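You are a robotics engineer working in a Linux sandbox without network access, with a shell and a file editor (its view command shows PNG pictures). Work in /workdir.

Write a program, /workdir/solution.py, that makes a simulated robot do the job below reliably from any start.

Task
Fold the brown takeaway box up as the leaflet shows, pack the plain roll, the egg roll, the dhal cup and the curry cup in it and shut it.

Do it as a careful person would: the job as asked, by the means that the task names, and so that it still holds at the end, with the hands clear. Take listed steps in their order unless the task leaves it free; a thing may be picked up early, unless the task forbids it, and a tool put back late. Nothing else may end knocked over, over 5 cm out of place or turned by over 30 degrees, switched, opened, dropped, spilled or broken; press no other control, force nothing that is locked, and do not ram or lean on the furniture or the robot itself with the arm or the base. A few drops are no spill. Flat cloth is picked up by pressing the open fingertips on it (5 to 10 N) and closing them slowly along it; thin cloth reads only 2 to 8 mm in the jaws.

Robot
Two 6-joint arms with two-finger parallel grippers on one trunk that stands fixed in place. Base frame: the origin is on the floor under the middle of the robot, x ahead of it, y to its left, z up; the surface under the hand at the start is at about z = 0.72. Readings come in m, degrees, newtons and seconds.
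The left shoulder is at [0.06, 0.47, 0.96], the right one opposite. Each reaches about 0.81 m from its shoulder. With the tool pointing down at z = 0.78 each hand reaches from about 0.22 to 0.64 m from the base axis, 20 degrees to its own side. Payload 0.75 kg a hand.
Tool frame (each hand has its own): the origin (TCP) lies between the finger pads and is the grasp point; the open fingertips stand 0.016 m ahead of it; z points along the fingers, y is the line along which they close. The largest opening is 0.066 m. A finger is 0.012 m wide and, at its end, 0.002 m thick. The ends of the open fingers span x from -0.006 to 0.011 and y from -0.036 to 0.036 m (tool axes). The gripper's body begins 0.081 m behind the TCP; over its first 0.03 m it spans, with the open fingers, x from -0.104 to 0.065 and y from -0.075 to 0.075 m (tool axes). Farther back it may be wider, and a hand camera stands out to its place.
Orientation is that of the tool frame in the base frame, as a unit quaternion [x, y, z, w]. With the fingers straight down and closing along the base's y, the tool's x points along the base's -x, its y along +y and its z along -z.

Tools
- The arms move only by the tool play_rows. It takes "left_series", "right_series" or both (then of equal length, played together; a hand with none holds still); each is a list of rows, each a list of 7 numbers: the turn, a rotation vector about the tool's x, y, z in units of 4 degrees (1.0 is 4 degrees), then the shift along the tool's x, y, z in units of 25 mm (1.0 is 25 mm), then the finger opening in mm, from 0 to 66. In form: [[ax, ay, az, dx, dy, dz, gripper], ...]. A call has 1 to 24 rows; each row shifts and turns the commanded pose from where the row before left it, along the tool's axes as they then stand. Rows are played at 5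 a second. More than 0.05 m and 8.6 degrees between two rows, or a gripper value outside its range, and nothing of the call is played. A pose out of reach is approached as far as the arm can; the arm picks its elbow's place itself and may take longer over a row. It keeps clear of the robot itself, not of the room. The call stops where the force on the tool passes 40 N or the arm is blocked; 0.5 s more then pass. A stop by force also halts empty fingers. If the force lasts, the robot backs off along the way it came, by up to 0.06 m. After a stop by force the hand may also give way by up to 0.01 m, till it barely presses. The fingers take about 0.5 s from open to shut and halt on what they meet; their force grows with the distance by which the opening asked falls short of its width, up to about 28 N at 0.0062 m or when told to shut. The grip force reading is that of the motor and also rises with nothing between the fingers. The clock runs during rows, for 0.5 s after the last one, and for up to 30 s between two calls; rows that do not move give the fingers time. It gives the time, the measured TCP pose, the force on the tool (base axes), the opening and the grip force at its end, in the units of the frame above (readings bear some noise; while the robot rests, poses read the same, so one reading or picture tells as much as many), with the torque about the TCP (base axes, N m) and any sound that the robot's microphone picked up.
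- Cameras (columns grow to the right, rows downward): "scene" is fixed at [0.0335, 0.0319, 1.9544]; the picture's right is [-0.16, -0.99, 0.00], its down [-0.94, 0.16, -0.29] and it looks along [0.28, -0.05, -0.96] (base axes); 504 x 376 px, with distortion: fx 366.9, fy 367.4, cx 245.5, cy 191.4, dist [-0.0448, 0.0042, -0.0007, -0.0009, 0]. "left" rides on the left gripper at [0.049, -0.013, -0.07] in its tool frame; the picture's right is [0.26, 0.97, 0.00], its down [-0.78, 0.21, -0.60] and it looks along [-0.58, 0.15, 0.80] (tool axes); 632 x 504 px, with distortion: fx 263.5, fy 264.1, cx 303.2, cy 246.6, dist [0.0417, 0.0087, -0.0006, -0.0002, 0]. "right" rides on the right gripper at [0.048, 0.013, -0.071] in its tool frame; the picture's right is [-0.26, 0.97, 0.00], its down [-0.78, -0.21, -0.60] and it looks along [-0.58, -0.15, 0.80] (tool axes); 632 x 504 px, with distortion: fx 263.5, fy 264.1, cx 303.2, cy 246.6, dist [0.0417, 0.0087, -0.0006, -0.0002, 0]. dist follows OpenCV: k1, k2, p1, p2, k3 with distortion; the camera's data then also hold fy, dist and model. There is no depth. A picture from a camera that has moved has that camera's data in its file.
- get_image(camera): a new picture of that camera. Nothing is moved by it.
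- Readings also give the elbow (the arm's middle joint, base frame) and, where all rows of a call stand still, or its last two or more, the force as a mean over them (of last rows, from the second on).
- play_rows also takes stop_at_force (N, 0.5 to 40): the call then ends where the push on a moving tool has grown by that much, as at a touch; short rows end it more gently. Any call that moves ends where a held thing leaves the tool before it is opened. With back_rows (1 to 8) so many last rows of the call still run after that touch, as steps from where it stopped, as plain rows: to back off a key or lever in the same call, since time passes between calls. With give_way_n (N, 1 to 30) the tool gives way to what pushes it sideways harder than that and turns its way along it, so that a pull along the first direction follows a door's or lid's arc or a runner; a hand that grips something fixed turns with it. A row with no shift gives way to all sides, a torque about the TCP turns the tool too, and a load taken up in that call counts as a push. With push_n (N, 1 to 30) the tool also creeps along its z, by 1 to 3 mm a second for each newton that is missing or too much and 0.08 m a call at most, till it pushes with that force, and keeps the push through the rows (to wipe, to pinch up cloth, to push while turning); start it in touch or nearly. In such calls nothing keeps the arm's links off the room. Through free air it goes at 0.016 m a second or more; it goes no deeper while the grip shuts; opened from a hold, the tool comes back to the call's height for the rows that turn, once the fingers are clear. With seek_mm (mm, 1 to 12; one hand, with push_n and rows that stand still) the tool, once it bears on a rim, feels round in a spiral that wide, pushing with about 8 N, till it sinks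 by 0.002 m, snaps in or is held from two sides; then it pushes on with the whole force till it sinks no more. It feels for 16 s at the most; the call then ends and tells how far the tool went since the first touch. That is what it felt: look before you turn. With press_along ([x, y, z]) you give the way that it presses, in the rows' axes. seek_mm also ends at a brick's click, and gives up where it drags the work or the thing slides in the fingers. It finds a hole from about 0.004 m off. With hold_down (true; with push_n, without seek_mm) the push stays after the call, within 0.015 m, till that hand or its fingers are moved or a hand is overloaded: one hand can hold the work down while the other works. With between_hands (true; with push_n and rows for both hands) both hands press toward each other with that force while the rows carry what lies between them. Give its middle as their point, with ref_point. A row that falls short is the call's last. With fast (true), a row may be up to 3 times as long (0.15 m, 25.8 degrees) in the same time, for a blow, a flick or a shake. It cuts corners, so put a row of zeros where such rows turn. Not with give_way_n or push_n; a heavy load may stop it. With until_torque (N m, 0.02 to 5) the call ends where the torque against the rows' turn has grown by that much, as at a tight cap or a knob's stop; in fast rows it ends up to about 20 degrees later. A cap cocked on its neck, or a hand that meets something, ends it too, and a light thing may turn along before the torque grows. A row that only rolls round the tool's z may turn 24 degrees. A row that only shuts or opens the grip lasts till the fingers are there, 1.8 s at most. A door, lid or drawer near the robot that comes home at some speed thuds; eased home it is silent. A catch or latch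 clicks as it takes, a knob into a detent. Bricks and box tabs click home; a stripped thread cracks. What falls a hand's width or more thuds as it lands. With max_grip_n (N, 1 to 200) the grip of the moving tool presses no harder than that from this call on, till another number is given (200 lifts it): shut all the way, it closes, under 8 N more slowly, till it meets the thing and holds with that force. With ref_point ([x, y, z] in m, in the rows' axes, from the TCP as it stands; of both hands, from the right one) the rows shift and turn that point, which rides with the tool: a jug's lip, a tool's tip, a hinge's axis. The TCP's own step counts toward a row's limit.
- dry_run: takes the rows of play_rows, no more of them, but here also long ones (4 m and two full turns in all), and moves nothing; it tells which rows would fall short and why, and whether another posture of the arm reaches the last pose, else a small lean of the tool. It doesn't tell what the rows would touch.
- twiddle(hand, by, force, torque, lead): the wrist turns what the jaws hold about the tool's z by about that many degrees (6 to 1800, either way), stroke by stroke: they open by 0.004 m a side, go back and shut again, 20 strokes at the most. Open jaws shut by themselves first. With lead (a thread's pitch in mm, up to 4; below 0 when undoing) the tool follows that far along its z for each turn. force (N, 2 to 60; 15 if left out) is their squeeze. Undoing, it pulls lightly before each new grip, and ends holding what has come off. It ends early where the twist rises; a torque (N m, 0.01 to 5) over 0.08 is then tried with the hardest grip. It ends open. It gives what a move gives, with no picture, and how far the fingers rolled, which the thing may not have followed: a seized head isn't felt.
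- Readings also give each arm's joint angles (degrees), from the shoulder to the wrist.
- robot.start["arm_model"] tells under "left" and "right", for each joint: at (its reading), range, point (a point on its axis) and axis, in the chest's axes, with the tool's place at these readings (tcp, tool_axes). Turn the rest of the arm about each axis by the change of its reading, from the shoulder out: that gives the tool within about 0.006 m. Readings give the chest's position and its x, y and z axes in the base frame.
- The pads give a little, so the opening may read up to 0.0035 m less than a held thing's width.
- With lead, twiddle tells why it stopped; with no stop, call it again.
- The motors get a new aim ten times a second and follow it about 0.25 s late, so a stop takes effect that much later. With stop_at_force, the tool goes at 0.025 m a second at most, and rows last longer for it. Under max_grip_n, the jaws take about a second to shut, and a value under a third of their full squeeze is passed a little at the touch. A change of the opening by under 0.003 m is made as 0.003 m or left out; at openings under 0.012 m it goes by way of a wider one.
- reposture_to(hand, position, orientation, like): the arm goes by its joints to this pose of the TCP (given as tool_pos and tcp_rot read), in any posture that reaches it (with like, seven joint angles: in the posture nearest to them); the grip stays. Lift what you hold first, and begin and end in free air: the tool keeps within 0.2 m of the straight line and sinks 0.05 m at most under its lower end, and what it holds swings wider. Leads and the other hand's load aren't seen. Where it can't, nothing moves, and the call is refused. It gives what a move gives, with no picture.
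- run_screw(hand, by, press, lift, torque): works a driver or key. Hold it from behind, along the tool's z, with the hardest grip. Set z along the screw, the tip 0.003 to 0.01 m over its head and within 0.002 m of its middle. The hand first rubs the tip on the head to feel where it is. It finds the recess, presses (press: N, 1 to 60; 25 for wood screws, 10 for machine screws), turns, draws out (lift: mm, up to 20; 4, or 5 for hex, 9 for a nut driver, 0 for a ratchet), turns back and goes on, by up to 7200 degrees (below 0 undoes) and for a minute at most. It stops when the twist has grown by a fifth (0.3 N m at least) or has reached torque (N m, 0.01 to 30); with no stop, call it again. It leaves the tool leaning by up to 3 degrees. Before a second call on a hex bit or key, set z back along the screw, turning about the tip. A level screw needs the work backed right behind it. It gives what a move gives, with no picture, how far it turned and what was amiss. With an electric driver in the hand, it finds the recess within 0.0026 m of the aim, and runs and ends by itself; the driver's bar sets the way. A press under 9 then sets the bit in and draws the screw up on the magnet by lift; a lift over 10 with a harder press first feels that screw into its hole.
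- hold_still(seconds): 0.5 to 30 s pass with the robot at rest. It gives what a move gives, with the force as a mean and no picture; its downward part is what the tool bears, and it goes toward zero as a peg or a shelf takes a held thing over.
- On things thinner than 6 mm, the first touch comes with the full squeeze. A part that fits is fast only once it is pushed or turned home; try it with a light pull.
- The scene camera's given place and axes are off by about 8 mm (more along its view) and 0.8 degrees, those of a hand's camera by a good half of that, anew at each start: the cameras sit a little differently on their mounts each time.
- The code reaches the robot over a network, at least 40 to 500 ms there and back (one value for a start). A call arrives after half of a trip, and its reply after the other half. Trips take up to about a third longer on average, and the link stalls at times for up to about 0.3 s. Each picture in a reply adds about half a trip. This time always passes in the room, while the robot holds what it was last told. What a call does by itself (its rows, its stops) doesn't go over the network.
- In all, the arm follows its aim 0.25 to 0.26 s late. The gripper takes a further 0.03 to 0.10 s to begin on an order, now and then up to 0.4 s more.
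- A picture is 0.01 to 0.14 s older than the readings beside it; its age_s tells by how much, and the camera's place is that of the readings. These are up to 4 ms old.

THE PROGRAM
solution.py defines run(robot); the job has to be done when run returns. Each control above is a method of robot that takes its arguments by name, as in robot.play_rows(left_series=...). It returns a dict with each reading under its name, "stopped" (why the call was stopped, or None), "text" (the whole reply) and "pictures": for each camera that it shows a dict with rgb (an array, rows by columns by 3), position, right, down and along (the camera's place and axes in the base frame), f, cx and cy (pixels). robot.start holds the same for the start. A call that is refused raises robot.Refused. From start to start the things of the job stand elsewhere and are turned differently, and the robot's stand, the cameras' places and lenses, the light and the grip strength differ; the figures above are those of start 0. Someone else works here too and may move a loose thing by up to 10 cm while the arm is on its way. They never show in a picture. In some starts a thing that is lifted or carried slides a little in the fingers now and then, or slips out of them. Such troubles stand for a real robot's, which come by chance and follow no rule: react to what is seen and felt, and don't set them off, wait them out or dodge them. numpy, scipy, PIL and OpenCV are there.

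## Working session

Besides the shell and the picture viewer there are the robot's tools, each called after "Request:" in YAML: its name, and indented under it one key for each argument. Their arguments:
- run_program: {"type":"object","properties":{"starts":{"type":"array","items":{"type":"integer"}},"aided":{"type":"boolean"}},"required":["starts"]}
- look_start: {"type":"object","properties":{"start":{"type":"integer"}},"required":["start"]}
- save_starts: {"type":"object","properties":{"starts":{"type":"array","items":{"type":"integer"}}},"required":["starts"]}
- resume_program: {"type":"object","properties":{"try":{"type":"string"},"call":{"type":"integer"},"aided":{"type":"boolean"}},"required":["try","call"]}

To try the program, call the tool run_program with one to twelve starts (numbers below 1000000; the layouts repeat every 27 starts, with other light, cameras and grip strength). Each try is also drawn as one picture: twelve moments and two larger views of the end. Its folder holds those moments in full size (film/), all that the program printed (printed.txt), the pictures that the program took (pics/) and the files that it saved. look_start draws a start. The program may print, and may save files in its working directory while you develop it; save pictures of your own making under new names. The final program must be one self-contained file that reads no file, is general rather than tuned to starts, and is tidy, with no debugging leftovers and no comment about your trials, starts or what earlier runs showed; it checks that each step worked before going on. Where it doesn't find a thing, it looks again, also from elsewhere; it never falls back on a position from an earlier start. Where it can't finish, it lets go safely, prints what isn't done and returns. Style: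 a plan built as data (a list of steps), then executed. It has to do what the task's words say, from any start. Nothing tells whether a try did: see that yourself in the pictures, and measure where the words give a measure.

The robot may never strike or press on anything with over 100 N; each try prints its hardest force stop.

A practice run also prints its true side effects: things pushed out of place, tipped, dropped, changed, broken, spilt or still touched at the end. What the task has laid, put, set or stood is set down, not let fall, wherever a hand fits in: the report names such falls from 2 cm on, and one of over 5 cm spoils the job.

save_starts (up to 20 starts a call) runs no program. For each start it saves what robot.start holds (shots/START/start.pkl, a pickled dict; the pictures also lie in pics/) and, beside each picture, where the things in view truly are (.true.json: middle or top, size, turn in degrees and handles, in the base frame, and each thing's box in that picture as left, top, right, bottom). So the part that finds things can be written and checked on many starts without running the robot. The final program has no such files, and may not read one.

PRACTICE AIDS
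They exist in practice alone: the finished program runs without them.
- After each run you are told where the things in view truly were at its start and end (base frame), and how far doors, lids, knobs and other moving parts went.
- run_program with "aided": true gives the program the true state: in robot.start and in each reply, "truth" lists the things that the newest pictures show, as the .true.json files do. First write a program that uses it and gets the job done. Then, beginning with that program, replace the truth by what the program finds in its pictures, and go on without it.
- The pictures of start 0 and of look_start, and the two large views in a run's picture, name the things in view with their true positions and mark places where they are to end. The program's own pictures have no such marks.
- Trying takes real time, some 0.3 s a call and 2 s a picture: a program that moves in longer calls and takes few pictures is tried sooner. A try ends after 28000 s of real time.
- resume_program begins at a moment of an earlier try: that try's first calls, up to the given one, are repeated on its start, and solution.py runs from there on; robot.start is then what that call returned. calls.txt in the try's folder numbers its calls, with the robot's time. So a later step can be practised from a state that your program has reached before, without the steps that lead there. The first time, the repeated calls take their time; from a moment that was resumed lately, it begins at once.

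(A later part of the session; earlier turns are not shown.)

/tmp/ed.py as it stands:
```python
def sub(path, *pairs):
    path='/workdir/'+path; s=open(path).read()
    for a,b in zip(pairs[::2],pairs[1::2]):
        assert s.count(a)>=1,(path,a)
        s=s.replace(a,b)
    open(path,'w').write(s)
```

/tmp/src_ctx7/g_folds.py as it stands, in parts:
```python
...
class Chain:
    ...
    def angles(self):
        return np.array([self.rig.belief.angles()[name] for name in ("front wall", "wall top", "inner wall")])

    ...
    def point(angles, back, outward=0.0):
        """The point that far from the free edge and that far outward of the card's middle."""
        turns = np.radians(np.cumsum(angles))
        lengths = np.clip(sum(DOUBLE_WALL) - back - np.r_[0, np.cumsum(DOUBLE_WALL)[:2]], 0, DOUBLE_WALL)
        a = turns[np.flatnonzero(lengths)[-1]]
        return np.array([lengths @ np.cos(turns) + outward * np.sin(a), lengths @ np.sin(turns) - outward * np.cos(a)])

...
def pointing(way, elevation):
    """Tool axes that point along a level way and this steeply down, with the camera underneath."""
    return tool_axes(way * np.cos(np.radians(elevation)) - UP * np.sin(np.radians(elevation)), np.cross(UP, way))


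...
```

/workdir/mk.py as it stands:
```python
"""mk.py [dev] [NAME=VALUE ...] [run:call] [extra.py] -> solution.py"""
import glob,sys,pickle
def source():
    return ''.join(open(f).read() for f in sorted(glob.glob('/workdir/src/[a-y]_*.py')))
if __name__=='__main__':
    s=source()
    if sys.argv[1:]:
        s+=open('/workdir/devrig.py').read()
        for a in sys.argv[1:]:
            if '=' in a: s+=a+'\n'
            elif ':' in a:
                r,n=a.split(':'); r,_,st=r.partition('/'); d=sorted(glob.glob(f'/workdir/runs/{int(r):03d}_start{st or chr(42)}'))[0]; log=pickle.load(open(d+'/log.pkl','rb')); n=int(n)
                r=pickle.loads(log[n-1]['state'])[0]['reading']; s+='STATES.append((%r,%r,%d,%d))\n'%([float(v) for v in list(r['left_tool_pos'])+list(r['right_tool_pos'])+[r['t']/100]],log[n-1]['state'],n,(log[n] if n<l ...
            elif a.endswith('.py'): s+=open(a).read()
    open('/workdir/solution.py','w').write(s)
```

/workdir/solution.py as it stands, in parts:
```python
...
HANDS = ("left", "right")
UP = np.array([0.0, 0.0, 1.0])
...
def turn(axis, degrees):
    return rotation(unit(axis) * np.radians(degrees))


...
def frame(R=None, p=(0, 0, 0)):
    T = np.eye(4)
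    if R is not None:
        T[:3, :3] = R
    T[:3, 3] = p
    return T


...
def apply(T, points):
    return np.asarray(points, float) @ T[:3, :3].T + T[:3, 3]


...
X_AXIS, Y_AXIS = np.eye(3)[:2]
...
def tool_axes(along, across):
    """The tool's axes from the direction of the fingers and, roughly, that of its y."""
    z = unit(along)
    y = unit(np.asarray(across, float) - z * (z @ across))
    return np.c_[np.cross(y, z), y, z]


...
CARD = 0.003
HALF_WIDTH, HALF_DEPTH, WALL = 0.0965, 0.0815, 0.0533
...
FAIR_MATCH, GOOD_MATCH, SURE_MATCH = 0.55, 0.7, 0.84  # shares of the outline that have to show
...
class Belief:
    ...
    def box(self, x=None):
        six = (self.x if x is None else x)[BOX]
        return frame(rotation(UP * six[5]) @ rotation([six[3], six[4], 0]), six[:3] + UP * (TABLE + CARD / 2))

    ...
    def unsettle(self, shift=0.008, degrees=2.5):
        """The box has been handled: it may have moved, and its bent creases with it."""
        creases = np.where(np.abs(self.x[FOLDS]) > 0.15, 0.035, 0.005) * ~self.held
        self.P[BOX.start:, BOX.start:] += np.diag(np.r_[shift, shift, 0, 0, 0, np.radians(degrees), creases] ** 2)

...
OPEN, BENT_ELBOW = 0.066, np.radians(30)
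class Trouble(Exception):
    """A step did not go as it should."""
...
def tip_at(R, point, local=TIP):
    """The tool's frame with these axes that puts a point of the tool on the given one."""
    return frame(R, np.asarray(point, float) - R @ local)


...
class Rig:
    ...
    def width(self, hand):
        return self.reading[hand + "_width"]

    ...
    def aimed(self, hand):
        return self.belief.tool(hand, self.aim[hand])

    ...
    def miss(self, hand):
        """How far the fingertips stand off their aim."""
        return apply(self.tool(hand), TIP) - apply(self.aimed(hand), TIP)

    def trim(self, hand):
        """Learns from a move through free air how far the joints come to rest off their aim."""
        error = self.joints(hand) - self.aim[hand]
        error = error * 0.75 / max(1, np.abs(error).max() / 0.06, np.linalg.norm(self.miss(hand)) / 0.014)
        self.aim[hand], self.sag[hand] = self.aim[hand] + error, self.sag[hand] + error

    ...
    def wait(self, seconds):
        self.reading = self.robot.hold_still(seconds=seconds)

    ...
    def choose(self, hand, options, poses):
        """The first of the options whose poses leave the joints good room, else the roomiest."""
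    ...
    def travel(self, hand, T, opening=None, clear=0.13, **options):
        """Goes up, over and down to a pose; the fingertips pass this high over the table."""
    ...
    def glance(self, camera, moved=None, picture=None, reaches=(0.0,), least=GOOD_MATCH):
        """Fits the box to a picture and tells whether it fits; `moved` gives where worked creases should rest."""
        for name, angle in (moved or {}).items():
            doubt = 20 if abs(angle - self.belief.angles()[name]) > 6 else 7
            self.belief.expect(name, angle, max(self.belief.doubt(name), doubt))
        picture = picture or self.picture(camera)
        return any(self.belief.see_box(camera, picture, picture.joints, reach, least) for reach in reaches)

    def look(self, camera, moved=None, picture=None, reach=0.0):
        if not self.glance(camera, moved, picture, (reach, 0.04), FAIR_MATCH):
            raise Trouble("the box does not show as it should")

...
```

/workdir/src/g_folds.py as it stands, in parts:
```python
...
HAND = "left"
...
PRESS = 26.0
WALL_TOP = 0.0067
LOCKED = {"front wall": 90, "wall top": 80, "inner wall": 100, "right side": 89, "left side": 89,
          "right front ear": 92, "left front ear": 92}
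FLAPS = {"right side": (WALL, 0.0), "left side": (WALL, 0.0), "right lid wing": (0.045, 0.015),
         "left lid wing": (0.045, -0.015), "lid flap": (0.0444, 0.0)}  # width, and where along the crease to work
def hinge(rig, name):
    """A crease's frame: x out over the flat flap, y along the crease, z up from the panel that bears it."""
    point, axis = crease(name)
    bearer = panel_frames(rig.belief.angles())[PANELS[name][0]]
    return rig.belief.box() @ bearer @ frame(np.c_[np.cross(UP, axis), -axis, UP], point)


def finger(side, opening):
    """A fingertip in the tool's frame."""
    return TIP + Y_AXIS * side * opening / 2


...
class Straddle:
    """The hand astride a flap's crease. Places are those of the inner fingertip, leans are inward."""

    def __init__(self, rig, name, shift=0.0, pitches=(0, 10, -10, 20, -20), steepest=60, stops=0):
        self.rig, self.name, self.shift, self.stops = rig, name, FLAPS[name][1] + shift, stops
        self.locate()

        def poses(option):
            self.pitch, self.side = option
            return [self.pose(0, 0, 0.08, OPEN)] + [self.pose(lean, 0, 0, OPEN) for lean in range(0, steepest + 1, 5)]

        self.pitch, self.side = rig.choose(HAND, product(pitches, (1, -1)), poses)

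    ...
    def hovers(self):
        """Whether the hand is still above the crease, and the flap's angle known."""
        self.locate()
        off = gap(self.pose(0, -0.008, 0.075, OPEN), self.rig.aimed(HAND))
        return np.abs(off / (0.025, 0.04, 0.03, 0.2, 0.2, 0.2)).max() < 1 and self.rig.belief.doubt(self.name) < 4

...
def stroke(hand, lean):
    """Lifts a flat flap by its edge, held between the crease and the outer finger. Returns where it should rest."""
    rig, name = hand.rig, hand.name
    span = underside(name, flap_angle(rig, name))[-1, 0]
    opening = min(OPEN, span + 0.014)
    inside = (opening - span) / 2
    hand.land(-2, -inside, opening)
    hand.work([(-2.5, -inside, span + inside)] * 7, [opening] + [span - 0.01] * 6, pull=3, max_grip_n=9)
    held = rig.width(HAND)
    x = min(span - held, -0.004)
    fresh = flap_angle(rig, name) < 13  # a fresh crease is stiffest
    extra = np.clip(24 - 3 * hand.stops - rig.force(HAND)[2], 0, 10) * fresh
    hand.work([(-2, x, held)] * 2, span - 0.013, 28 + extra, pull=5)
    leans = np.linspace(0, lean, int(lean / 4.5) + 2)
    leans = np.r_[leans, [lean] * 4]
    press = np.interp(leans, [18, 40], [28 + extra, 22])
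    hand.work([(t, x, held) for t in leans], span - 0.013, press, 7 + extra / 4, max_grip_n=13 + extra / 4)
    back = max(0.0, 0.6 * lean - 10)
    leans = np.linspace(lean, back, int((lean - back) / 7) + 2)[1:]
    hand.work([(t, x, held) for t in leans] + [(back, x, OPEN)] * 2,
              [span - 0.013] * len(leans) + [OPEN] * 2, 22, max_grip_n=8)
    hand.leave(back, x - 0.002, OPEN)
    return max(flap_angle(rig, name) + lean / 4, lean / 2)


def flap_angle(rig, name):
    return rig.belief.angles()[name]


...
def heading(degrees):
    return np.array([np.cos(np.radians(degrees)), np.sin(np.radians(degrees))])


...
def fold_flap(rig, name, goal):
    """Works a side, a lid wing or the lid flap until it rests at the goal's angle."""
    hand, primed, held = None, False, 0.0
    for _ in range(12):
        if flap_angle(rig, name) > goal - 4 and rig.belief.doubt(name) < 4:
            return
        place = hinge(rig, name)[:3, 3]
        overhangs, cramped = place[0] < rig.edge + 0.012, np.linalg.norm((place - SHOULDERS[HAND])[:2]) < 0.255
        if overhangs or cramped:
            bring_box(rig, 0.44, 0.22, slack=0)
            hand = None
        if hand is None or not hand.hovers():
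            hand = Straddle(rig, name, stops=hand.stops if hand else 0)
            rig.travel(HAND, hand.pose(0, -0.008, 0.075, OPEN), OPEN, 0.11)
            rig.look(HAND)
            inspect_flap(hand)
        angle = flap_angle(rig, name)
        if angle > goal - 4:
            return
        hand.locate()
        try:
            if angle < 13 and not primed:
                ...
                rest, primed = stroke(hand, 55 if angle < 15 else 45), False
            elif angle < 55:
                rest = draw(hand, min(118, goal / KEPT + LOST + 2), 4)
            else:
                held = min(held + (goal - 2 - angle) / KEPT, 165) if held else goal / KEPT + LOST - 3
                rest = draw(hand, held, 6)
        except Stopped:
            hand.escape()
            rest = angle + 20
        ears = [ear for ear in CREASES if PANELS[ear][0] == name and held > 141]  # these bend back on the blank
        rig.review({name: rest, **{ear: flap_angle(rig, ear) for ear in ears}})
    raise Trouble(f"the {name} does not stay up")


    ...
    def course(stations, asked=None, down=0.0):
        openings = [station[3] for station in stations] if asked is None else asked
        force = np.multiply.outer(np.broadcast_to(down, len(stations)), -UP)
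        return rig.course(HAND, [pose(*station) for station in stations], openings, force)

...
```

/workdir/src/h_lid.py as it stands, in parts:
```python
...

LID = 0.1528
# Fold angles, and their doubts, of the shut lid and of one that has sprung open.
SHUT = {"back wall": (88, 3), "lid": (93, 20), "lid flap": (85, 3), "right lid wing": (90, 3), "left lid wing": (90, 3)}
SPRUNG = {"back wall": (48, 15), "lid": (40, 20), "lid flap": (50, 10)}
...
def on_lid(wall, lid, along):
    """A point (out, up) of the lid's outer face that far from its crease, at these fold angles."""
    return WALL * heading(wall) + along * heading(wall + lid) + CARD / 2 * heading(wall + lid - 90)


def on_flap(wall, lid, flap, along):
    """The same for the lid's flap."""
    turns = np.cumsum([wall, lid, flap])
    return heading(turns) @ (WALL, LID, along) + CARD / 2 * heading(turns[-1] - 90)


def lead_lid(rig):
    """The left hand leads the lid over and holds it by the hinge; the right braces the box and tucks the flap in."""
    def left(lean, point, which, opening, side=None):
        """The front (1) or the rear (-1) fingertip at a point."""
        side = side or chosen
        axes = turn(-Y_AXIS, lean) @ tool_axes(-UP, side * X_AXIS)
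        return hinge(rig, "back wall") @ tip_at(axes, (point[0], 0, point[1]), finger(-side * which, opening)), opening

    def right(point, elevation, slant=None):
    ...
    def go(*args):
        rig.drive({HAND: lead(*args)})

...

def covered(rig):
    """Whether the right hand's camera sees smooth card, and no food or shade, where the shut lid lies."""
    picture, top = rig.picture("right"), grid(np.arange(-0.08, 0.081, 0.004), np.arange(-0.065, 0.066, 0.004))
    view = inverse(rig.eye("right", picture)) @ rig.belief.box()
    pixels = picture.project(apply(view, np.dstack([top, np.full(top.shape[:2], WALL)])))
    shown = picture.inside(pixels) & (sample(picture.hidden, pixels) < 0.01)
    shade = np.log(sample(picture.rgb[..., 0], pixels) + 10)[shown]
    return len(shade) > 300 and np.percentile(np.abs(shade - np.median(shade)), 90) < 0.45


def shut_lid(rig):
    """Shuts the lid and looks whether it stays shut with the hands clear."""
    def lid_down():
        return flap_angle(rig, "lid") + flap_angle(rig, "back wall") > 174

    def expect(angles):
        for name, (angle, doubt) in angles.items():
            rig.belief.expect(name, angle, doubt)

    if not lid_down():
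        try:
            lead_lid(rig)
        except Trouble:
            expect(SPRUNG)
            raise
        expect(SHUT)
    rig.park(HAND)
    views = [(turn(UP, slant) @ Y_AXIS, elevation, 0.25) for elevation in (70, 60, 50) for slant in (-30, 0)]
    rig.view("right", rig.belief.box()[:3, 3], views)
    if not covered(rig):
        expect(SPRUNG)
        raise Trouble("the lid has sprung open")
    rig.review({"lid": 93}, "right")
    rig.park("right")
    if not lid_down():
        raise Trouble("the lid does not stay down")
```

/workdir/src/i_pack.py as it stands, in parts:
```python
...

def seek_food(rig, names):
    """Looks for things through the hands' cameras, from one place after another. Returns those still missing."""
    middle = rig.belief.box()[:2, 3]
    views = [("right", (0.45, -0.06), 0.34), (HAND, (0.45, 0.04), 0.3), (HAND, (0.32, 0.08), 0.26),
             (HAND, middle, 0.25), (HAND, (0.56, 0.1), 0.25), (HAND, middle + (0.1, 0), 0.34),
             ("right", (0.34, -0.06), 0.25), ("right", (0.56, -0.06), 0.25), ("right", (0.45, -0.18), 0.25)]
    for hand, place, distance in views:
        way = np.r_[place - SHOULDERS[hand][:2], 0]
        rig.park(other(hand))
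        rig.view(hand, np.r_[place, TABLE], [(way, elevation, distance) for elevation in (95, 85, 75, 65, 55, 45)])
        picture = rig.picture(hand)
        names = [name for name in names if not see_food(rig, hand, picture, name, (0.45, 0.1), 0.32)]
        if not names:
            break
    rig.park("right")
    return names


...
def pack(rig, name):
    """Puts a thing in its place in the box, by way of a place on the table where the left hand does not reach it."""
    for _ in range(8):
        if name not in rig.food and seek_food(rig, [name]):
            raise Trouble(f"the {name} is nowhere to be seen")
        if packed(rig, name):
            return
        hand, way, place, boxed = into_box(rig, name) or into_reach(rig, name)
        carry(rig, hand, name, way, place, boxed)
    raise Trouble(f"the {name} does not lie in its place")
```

```bash
cd /workdir; grep -n "Straddle(" src/*.py; cat > a_.py <<'E'
from ed import sub
sub('src/g_folds.py',
'WALL_TOP = 0.0067\n','PITCHES = (0, 10, -10, 20, -20)  # how the fingers may slant along a crease\nWALL_TOP = 0.0067\n',
'pitches=(0, 10, -10, 20, -20), steepest','pitches=PITCHES, steepest',
'''        self.rig, self.name, self.shift, self.stops = rig, name, FLAPS[name][1] + shift, stops
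''','''        self.rig, self.name, self.shift, self.stops, self.slipped = rig, name, FLAPS[name][1] + shift, stops, False
''',
'''max_grip_n=13 + extra / 4)
    back =''','''max_grip_n=13 + extra / 4)
    hand.slipped = fresh and rig.width(HAND) < span - 0.009
    back =''',
'''    hand, primed, held = None, False, 0.0
''','''    hand, primed, held, slippery = None, False, 0.0, []
''',
'''        if hand is None or not hand.hovers():
            hand = Straddle(rig, name, stops=hand.stops if hand else 0)
''','''        if hand is None or hand.slipped or not hand.hovers():
            hand = Straddle(rig, name, pitches=sorted(PITCHES, key=slippery.count), stops=hand.stops if hand else 0)
''',
'''            rest = angle + 20
''','''            rest = angle + 20
        if hand.slipped:
            slippery, primed, rest = slippery + [hand.pitch], False, angle + 5
''')
s=open('src/h_lid.py').read()
a=s.index('def lead_lid(rig):'); b=s.index('def covered(rig):')
new='''def expect_all(rig, angles):
    for name, (angle, doubt) in angles.items():
        rig.belief.expect(name, angle, doubt)


class Lid:
    """The left hand leads the lid over and holds it by the hinge; the right braces the box and tucks the flap in."""

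    def __init__(self, rig):
        self.rig, self.flap, bent = rig, flap_angle(rig, "lid flap"), np.clip(flap_angle(rig, "lid") - 8, 0, 40)
        self.raising = [(wall, bent) for wall in np.linspace(flap_angle(rig, "back wall"), 90, 12)]
        self.raising += [(90, lid) for lid in np.linspace(bent + 4, 44, 11)]

        def right_poses(slant):
            self.slant = slant
            visits = (BRACE + (-0.03, 0.08), 45), (BRACE, 45), (on_flap(90, 75, 105, 0.026), 30)
            return [self.right(*visit) for visit in visits]

        def left_poses(side):
            self.side = side
            return [self.fork(*p)[0] for p in self.raising] + [self.astride(lid)[0] for lid in range(44, 95, 10)]

        self.slant = rig.choose("right", (0, -15, 15, -30, 30), right_poses)
        self.side = rig.choose(HAND, (1, -1), left_poses)

    def left(self, lean, point, which, opening):
        """The left tool's pose with its front (1) or its rear (-1) fingertip at a point, and the opening."""
        axes = turn(-Y_AXIS, lean) @ tool_axes(-UP, self.side * X_AXIS)
        local = finger(-self.side * which, opening)
        return hinge(self.rig, "back wall") @ tip_at(axes, (point[0], 0, point[1]), local), opening

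    def right(self, point, elevation):
        G = hinge(self.rig, "back wall")
        return tip_at(pointing(turn(UP, self.slant) @ G[:3, 0], elevation), apply(G, (point[0], 0, point[1])))

    def fork(self, wall, lid):
        opening = np.interp(wall + lid, [72, 86], [OPEN, 0.04])
        return self.left(max(wall + lid - 150, -72), on_lid(wall, lid, LID - 0.02), -1, opening)

    def astride(self, lid):
        front, rear = on_lid(90, lid, 0.048), np.array([CARD / 2 + 0.001, WALL - 0.014])
        return self.left(-np.degrees(np.arctan2(*np.abs(front - rear)[::-1])), front, 1, np.linalg.norm(front - rear))

    def drive(self, stations, force=(0, 0), points=None, push=None):
        """Takes the left hand through its stations and, if they are given, the right fingertip through points."""
        rig, plane = self.rig, hinge(self.rig, "back wall")[:3, [0, 2]].T
        courses = {HAND: rig.course(HAND, [T for T, _ in stations], [g for _, g in stations], np.dot(force, plane))}
        if points is not None:
            courses["right"] = rig.course("right", [self.right(point, 32) for point in points], 0, push @ plane)
        rig.drive(courses)

    def approach(self):
        """Sets the right hand against the front wall and the left one behind the lid's end."""
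        rig, (wall, lid) = self.rig, self.raising[0]
        rig.travel(HAND, self.fork(wall, lid)[0] @ frame(p=-UP * 0.08), OPEN, 0.2)
        rig.look(HAND)
        rig.travel("right", self.right(BRACE - (0.03, 0), 45), 0, 0.1)
        rig.glance("right", least=FAIR_MATCH)
        rig.go("right", self.right(BRACE, 45), step=0.01)
        for back in (0.03, 0.0):
            rig.go(HAND, self.fork(wall - 2, lid)[0] @ frame(p=-UP * back), step=0.015)

    def lead_over(self):
        """Raises the lid by its end, then slides down it and sets the fingers astride its hinge."""
        def bearing(along):
            return 0.3 / along * heading(224)

        for part in np.array_split(np.array(self.raising), 2):
            self.drive([self.fork(*p) for p in part])
        far, near = on_lid(90, 44, LID - 0.02), on_lid(90, 44, 0.048)
        self.drive([self.left(lean, far, -1, 0.04) for lean in np.linspace(-20, -54, 6)]
                   + [self.left(-54, far, -1, opening) for opening in (0.03, 0.02, 0.01, 0, 0)], bearing(0.13))
        leans, alongs = np.linspace((-50, 0.125), (-25, 0.048), 9).T
        self.drive([self.left(lean, on_lid(90, 44, along), 1, 0) for lean, along in zip(leans, alongs)],
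                   [bearing(along) + 0.08 / along * heading(-46) for along in alongs])
        self.drive([self.left(-25, near, 1, opening) for opening in np.linspace(0.01, OPEN, 6)]
                   + [self.left(lean, near, 1, OPEN) for lean in np.linspace(-30, -54, 5)], bearing(0.048))
        self.drive([self.astride(lid) for lid in np.linspace(44, AJAR, 6)], np.linspace(bearing(0.048), (-1, -7.5), 6))
        self.rig.go("right", self.right(BRACE + (-0.05, 0.03), 40))

    def tuck(self, spare):
        """Bends the flap under and lowers the lid. Tells whether the flap has gone in behind the front wall.

        The left hand keeps back by as many degrees as the lid is seen to run ahead of it, and by `spare` more."""
        def sweep(first, last, count=5):
            lids, flaps, pushes = np.linspace(first, last, count).T
            points = [on_flap(90, lid, flap, 0.03) + 0.0026 * heading(lid + flap) for lid, flap in zip(lids, flaps)]
            push = np.outer(pushes, heading(-10))
            self.drive([self.astride(lid - self.ahead) for lid in lids], (-1, -7) - push * (0.9, 0), points, push)

        rig = self.rig
        rig.go("right", self.right(on_flap(90, AJAR, self.flap, 0.027) + (-0.08, 0.01), 45))
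        self.drive([self.astride(AJAR)] * 3, (-1, -7.5))
        expect_all(rig, {"back wall": (90, 2), "lid": (AJAR - 1, 5), "lid flap": (self.flap, 4)})
        rig.belief.unsettle(0.005, 1.5)
        rig.glance("right", reaches=(0.0, 0.04), least=FAIR_MATCH)
        wall, lid, flap = (flap_angle(rig, name) for name in ("back wall", "lid", "lid flap"))
        self.ahead = np.clip(wall + lid - 90 - AJAR + 3, 0, 8) + spare
        touch = on_flap(wall, lid, flap, 0.03) + 0.003 * heading(wall + lid + flap - 90)
        rig.go("right", self.right(touch + (-0.03, 0.02), 32))
        rig.go("right", self.right(touch + (0.003, 0.008), 32), step=0.012)
        rig.trim("right")
        sag, under = dict(rig.sag), (65, 104, 5.5)
        sweep((lid, flap, 0), (62, 84, 4))
        sweep((62.5, 88, 4.5), under)
        for _ in range(3):
            if max(abs(rig.miss(hand) @ rig.belief.box()[:3, 1]) for hand in HANDS) < 0.002:
                break
            for hand in HANDS:
                rig.trim(hand)
            sweep(under, under, 2)
        sweep((66.5, 104, 5.5), (77, 105, 5.5), 8)
        rig.sag = sag
        return rig.miss("right")[2] < 0.013

    def press_home(self):
        """Draws the right fingertip out from under the lid, presses the lid down a while and lets go."""
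        rig, last = self.rig, on_flap(90, 77, 105, 0.03) + (-0.0026, 0)
        pushes, away = np.array([5, 3, 1, 0, 0]), np.outer((0.002, 0.005, 0.009, 0.015, 0.03), (-1, 0.5))
        self.drive([self.astride(lid) for lid in np.linspace(78, 80, 5) - self.ahead * pushes / 5],
                   np.c_[-pushes, [-8] * 5], last + away, np.outer(pushes, heading(-10)))
        self.drive([self.astride(lid) for lid in np.linspace(82, 93, 6)], (0, -11))
        rig.wait(5)
        rig.go(HAND, rig.aimed(HAND) @ frame(p=-UP * 0.02), step=0.005)
        rig.go(HAND, rig.aimed(HAND) @ frame(p=-UP * 0.08))


'''
s=s[:a]+new+s[b:]
open('src/h_lid.py','w').write(s)
sub('src/h_lid.py','LID = 0.1528\n','LID, AJAR = 0.1528, 57  # the lid\'s length, and its angle when the flap is first touched\nBRACE = np.array([-2 * HALF_DEPTH - 0.008, 0.035])  # where the right hand backs the front wall\n',
'''    def expect(angles):
        for name, (angle, doubt) in angles.items():
            rig.belief.expect(name, angle, doubt)

    if not lid_down():
        try:
            lead_lid(rig)
        except Trouble:
            expect(SPRUNG)
            raise
        expect(SHUT)
''','''    if not lid_down():
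        lid = Lid(rig)
        lid.approach()
        try:
            lid.lead_over()
            if not any(lid.tuck(spare) for spare in (0, 3, 6, 0)):
                raise Trouble("the lid flap does not go in")
            lid.press_home()
        except Trouble:
            expect_all(rig, SPRUNG)
            raise
        expect_all(rig, SHUT)
''','        expect(SPRUNG)\n','        expect_all(rig, SPRUNG)\n',
'''        self.raising += [(90, lid) for lid in np.linspace(bent + 4, 44, 11)]

''','''        self.raising += [(90, lid) for lid in np.linspace(bent + 4, 44, 11)]
        self.ahead = 0.0

''')
sub('src/i_pack.py','def seek_food(rig, names):','def seek_food(rig, names, first=0):','in views:\n        way = np.r_[place','in views[first:] + views[:first]:\n        way = np.r_[place',
'''    for _ in range(8):
        if name not in rig.food and seek_food(rig, [name]):''','''    for attempt in range(8):
        if name not in rig.food and seek_food(rig, [name], attempt // 3):''')
E
python3 a_.py; python3 mk.py; awk 'length>120' solution.py; python3 -m pyflakes solution.py 2>/dev/null; cat f2.sh; bash f2.sh
```

```text
src/g_folds.py:197:            hand = Straddle(rig, name, stops=hand.stops if hand else 0)
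src/g_folds.py:399:    hand = Straddle(rig, name, steepest=10)
src/g_folds.py:438:    stop = Straddle(rig, "left side", -0.015, (20, 26, 14), 10)
(for k in 0 1; do python3 fake.py $(seq $k 2 26) > /tmp/f$k.txt 2>&1 & done; wait); cat /tmp/f[01].txt | sort -n > /tmp/f.txt; grep -E "FAIL|STAND|Error" /tmp/f.txt | cut -c1-300 | head -4; wc -l < /tmp/f.txt
27
```

```bash
cd /workdir && ls && wc -l src/*.py && grep -n "Straddle" src/*.py
```

```text
a_.py
an1.pkl
an1.py
an2.py
an3.py
an4.py
an5.py
an6.py
b2.sh
bench.py
bench2.py
bm.py
bm.sh
bot0.py
bot1.py
dbg.py
dev.py
devrig.py
ed.py
evs.py
f2.sh
fake.py
fb.py
fb2.py
fb3.py
fb4.py
fb5.py
fb6.py
fitfinger.py
flap0.py
last.sh
lib0.py
mk.py
montage.py
mounts.pkl
mp.py
ms.py
old
ov.py
pics
pics.py
r_state.py
res.py
runs
sh.sh
shots
sm.py
solution.py
src
start0
t1.py
t10.py
t11.py
t12.py
t13.py
t14.py
t15.py
t16.py
t17.py
t18.py
t19.py
t2.py
t20.py
t3.py
t4.py
t5.py
t6.py
t7.py
t8.py
t9.py
tb.py
trk0.py
tt.py
v
wrap.py
x_stroke.py
x_wing.py
   139 src/a_base.py
    68 src/b_kin.py
    56 src/c_blank.py
   157 src/d_track.py
   161 src/e_find.py
   214 src/e_world.py
   277 src/f_rig.py
   543 src/g_folds.py
   216 src/h_lid.py
   282 src/i_pack.py
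   116 src/j_plan.py
  2229 total
src/g_folds.py:42:class Straddle:
src/g_folds.py:199:            hand = Straddle(rig, name, pitches=sorted(PITCHES, key=slippery.count), stops=hand.stops if hand else 0)
src/g_folds.py:403:    hand = Straddle(rig, name, steepest=10)
src/g_folds.py:442:    stop = Straddle(rig, "left side", -0.015, (20, 26, 14), 10)
```

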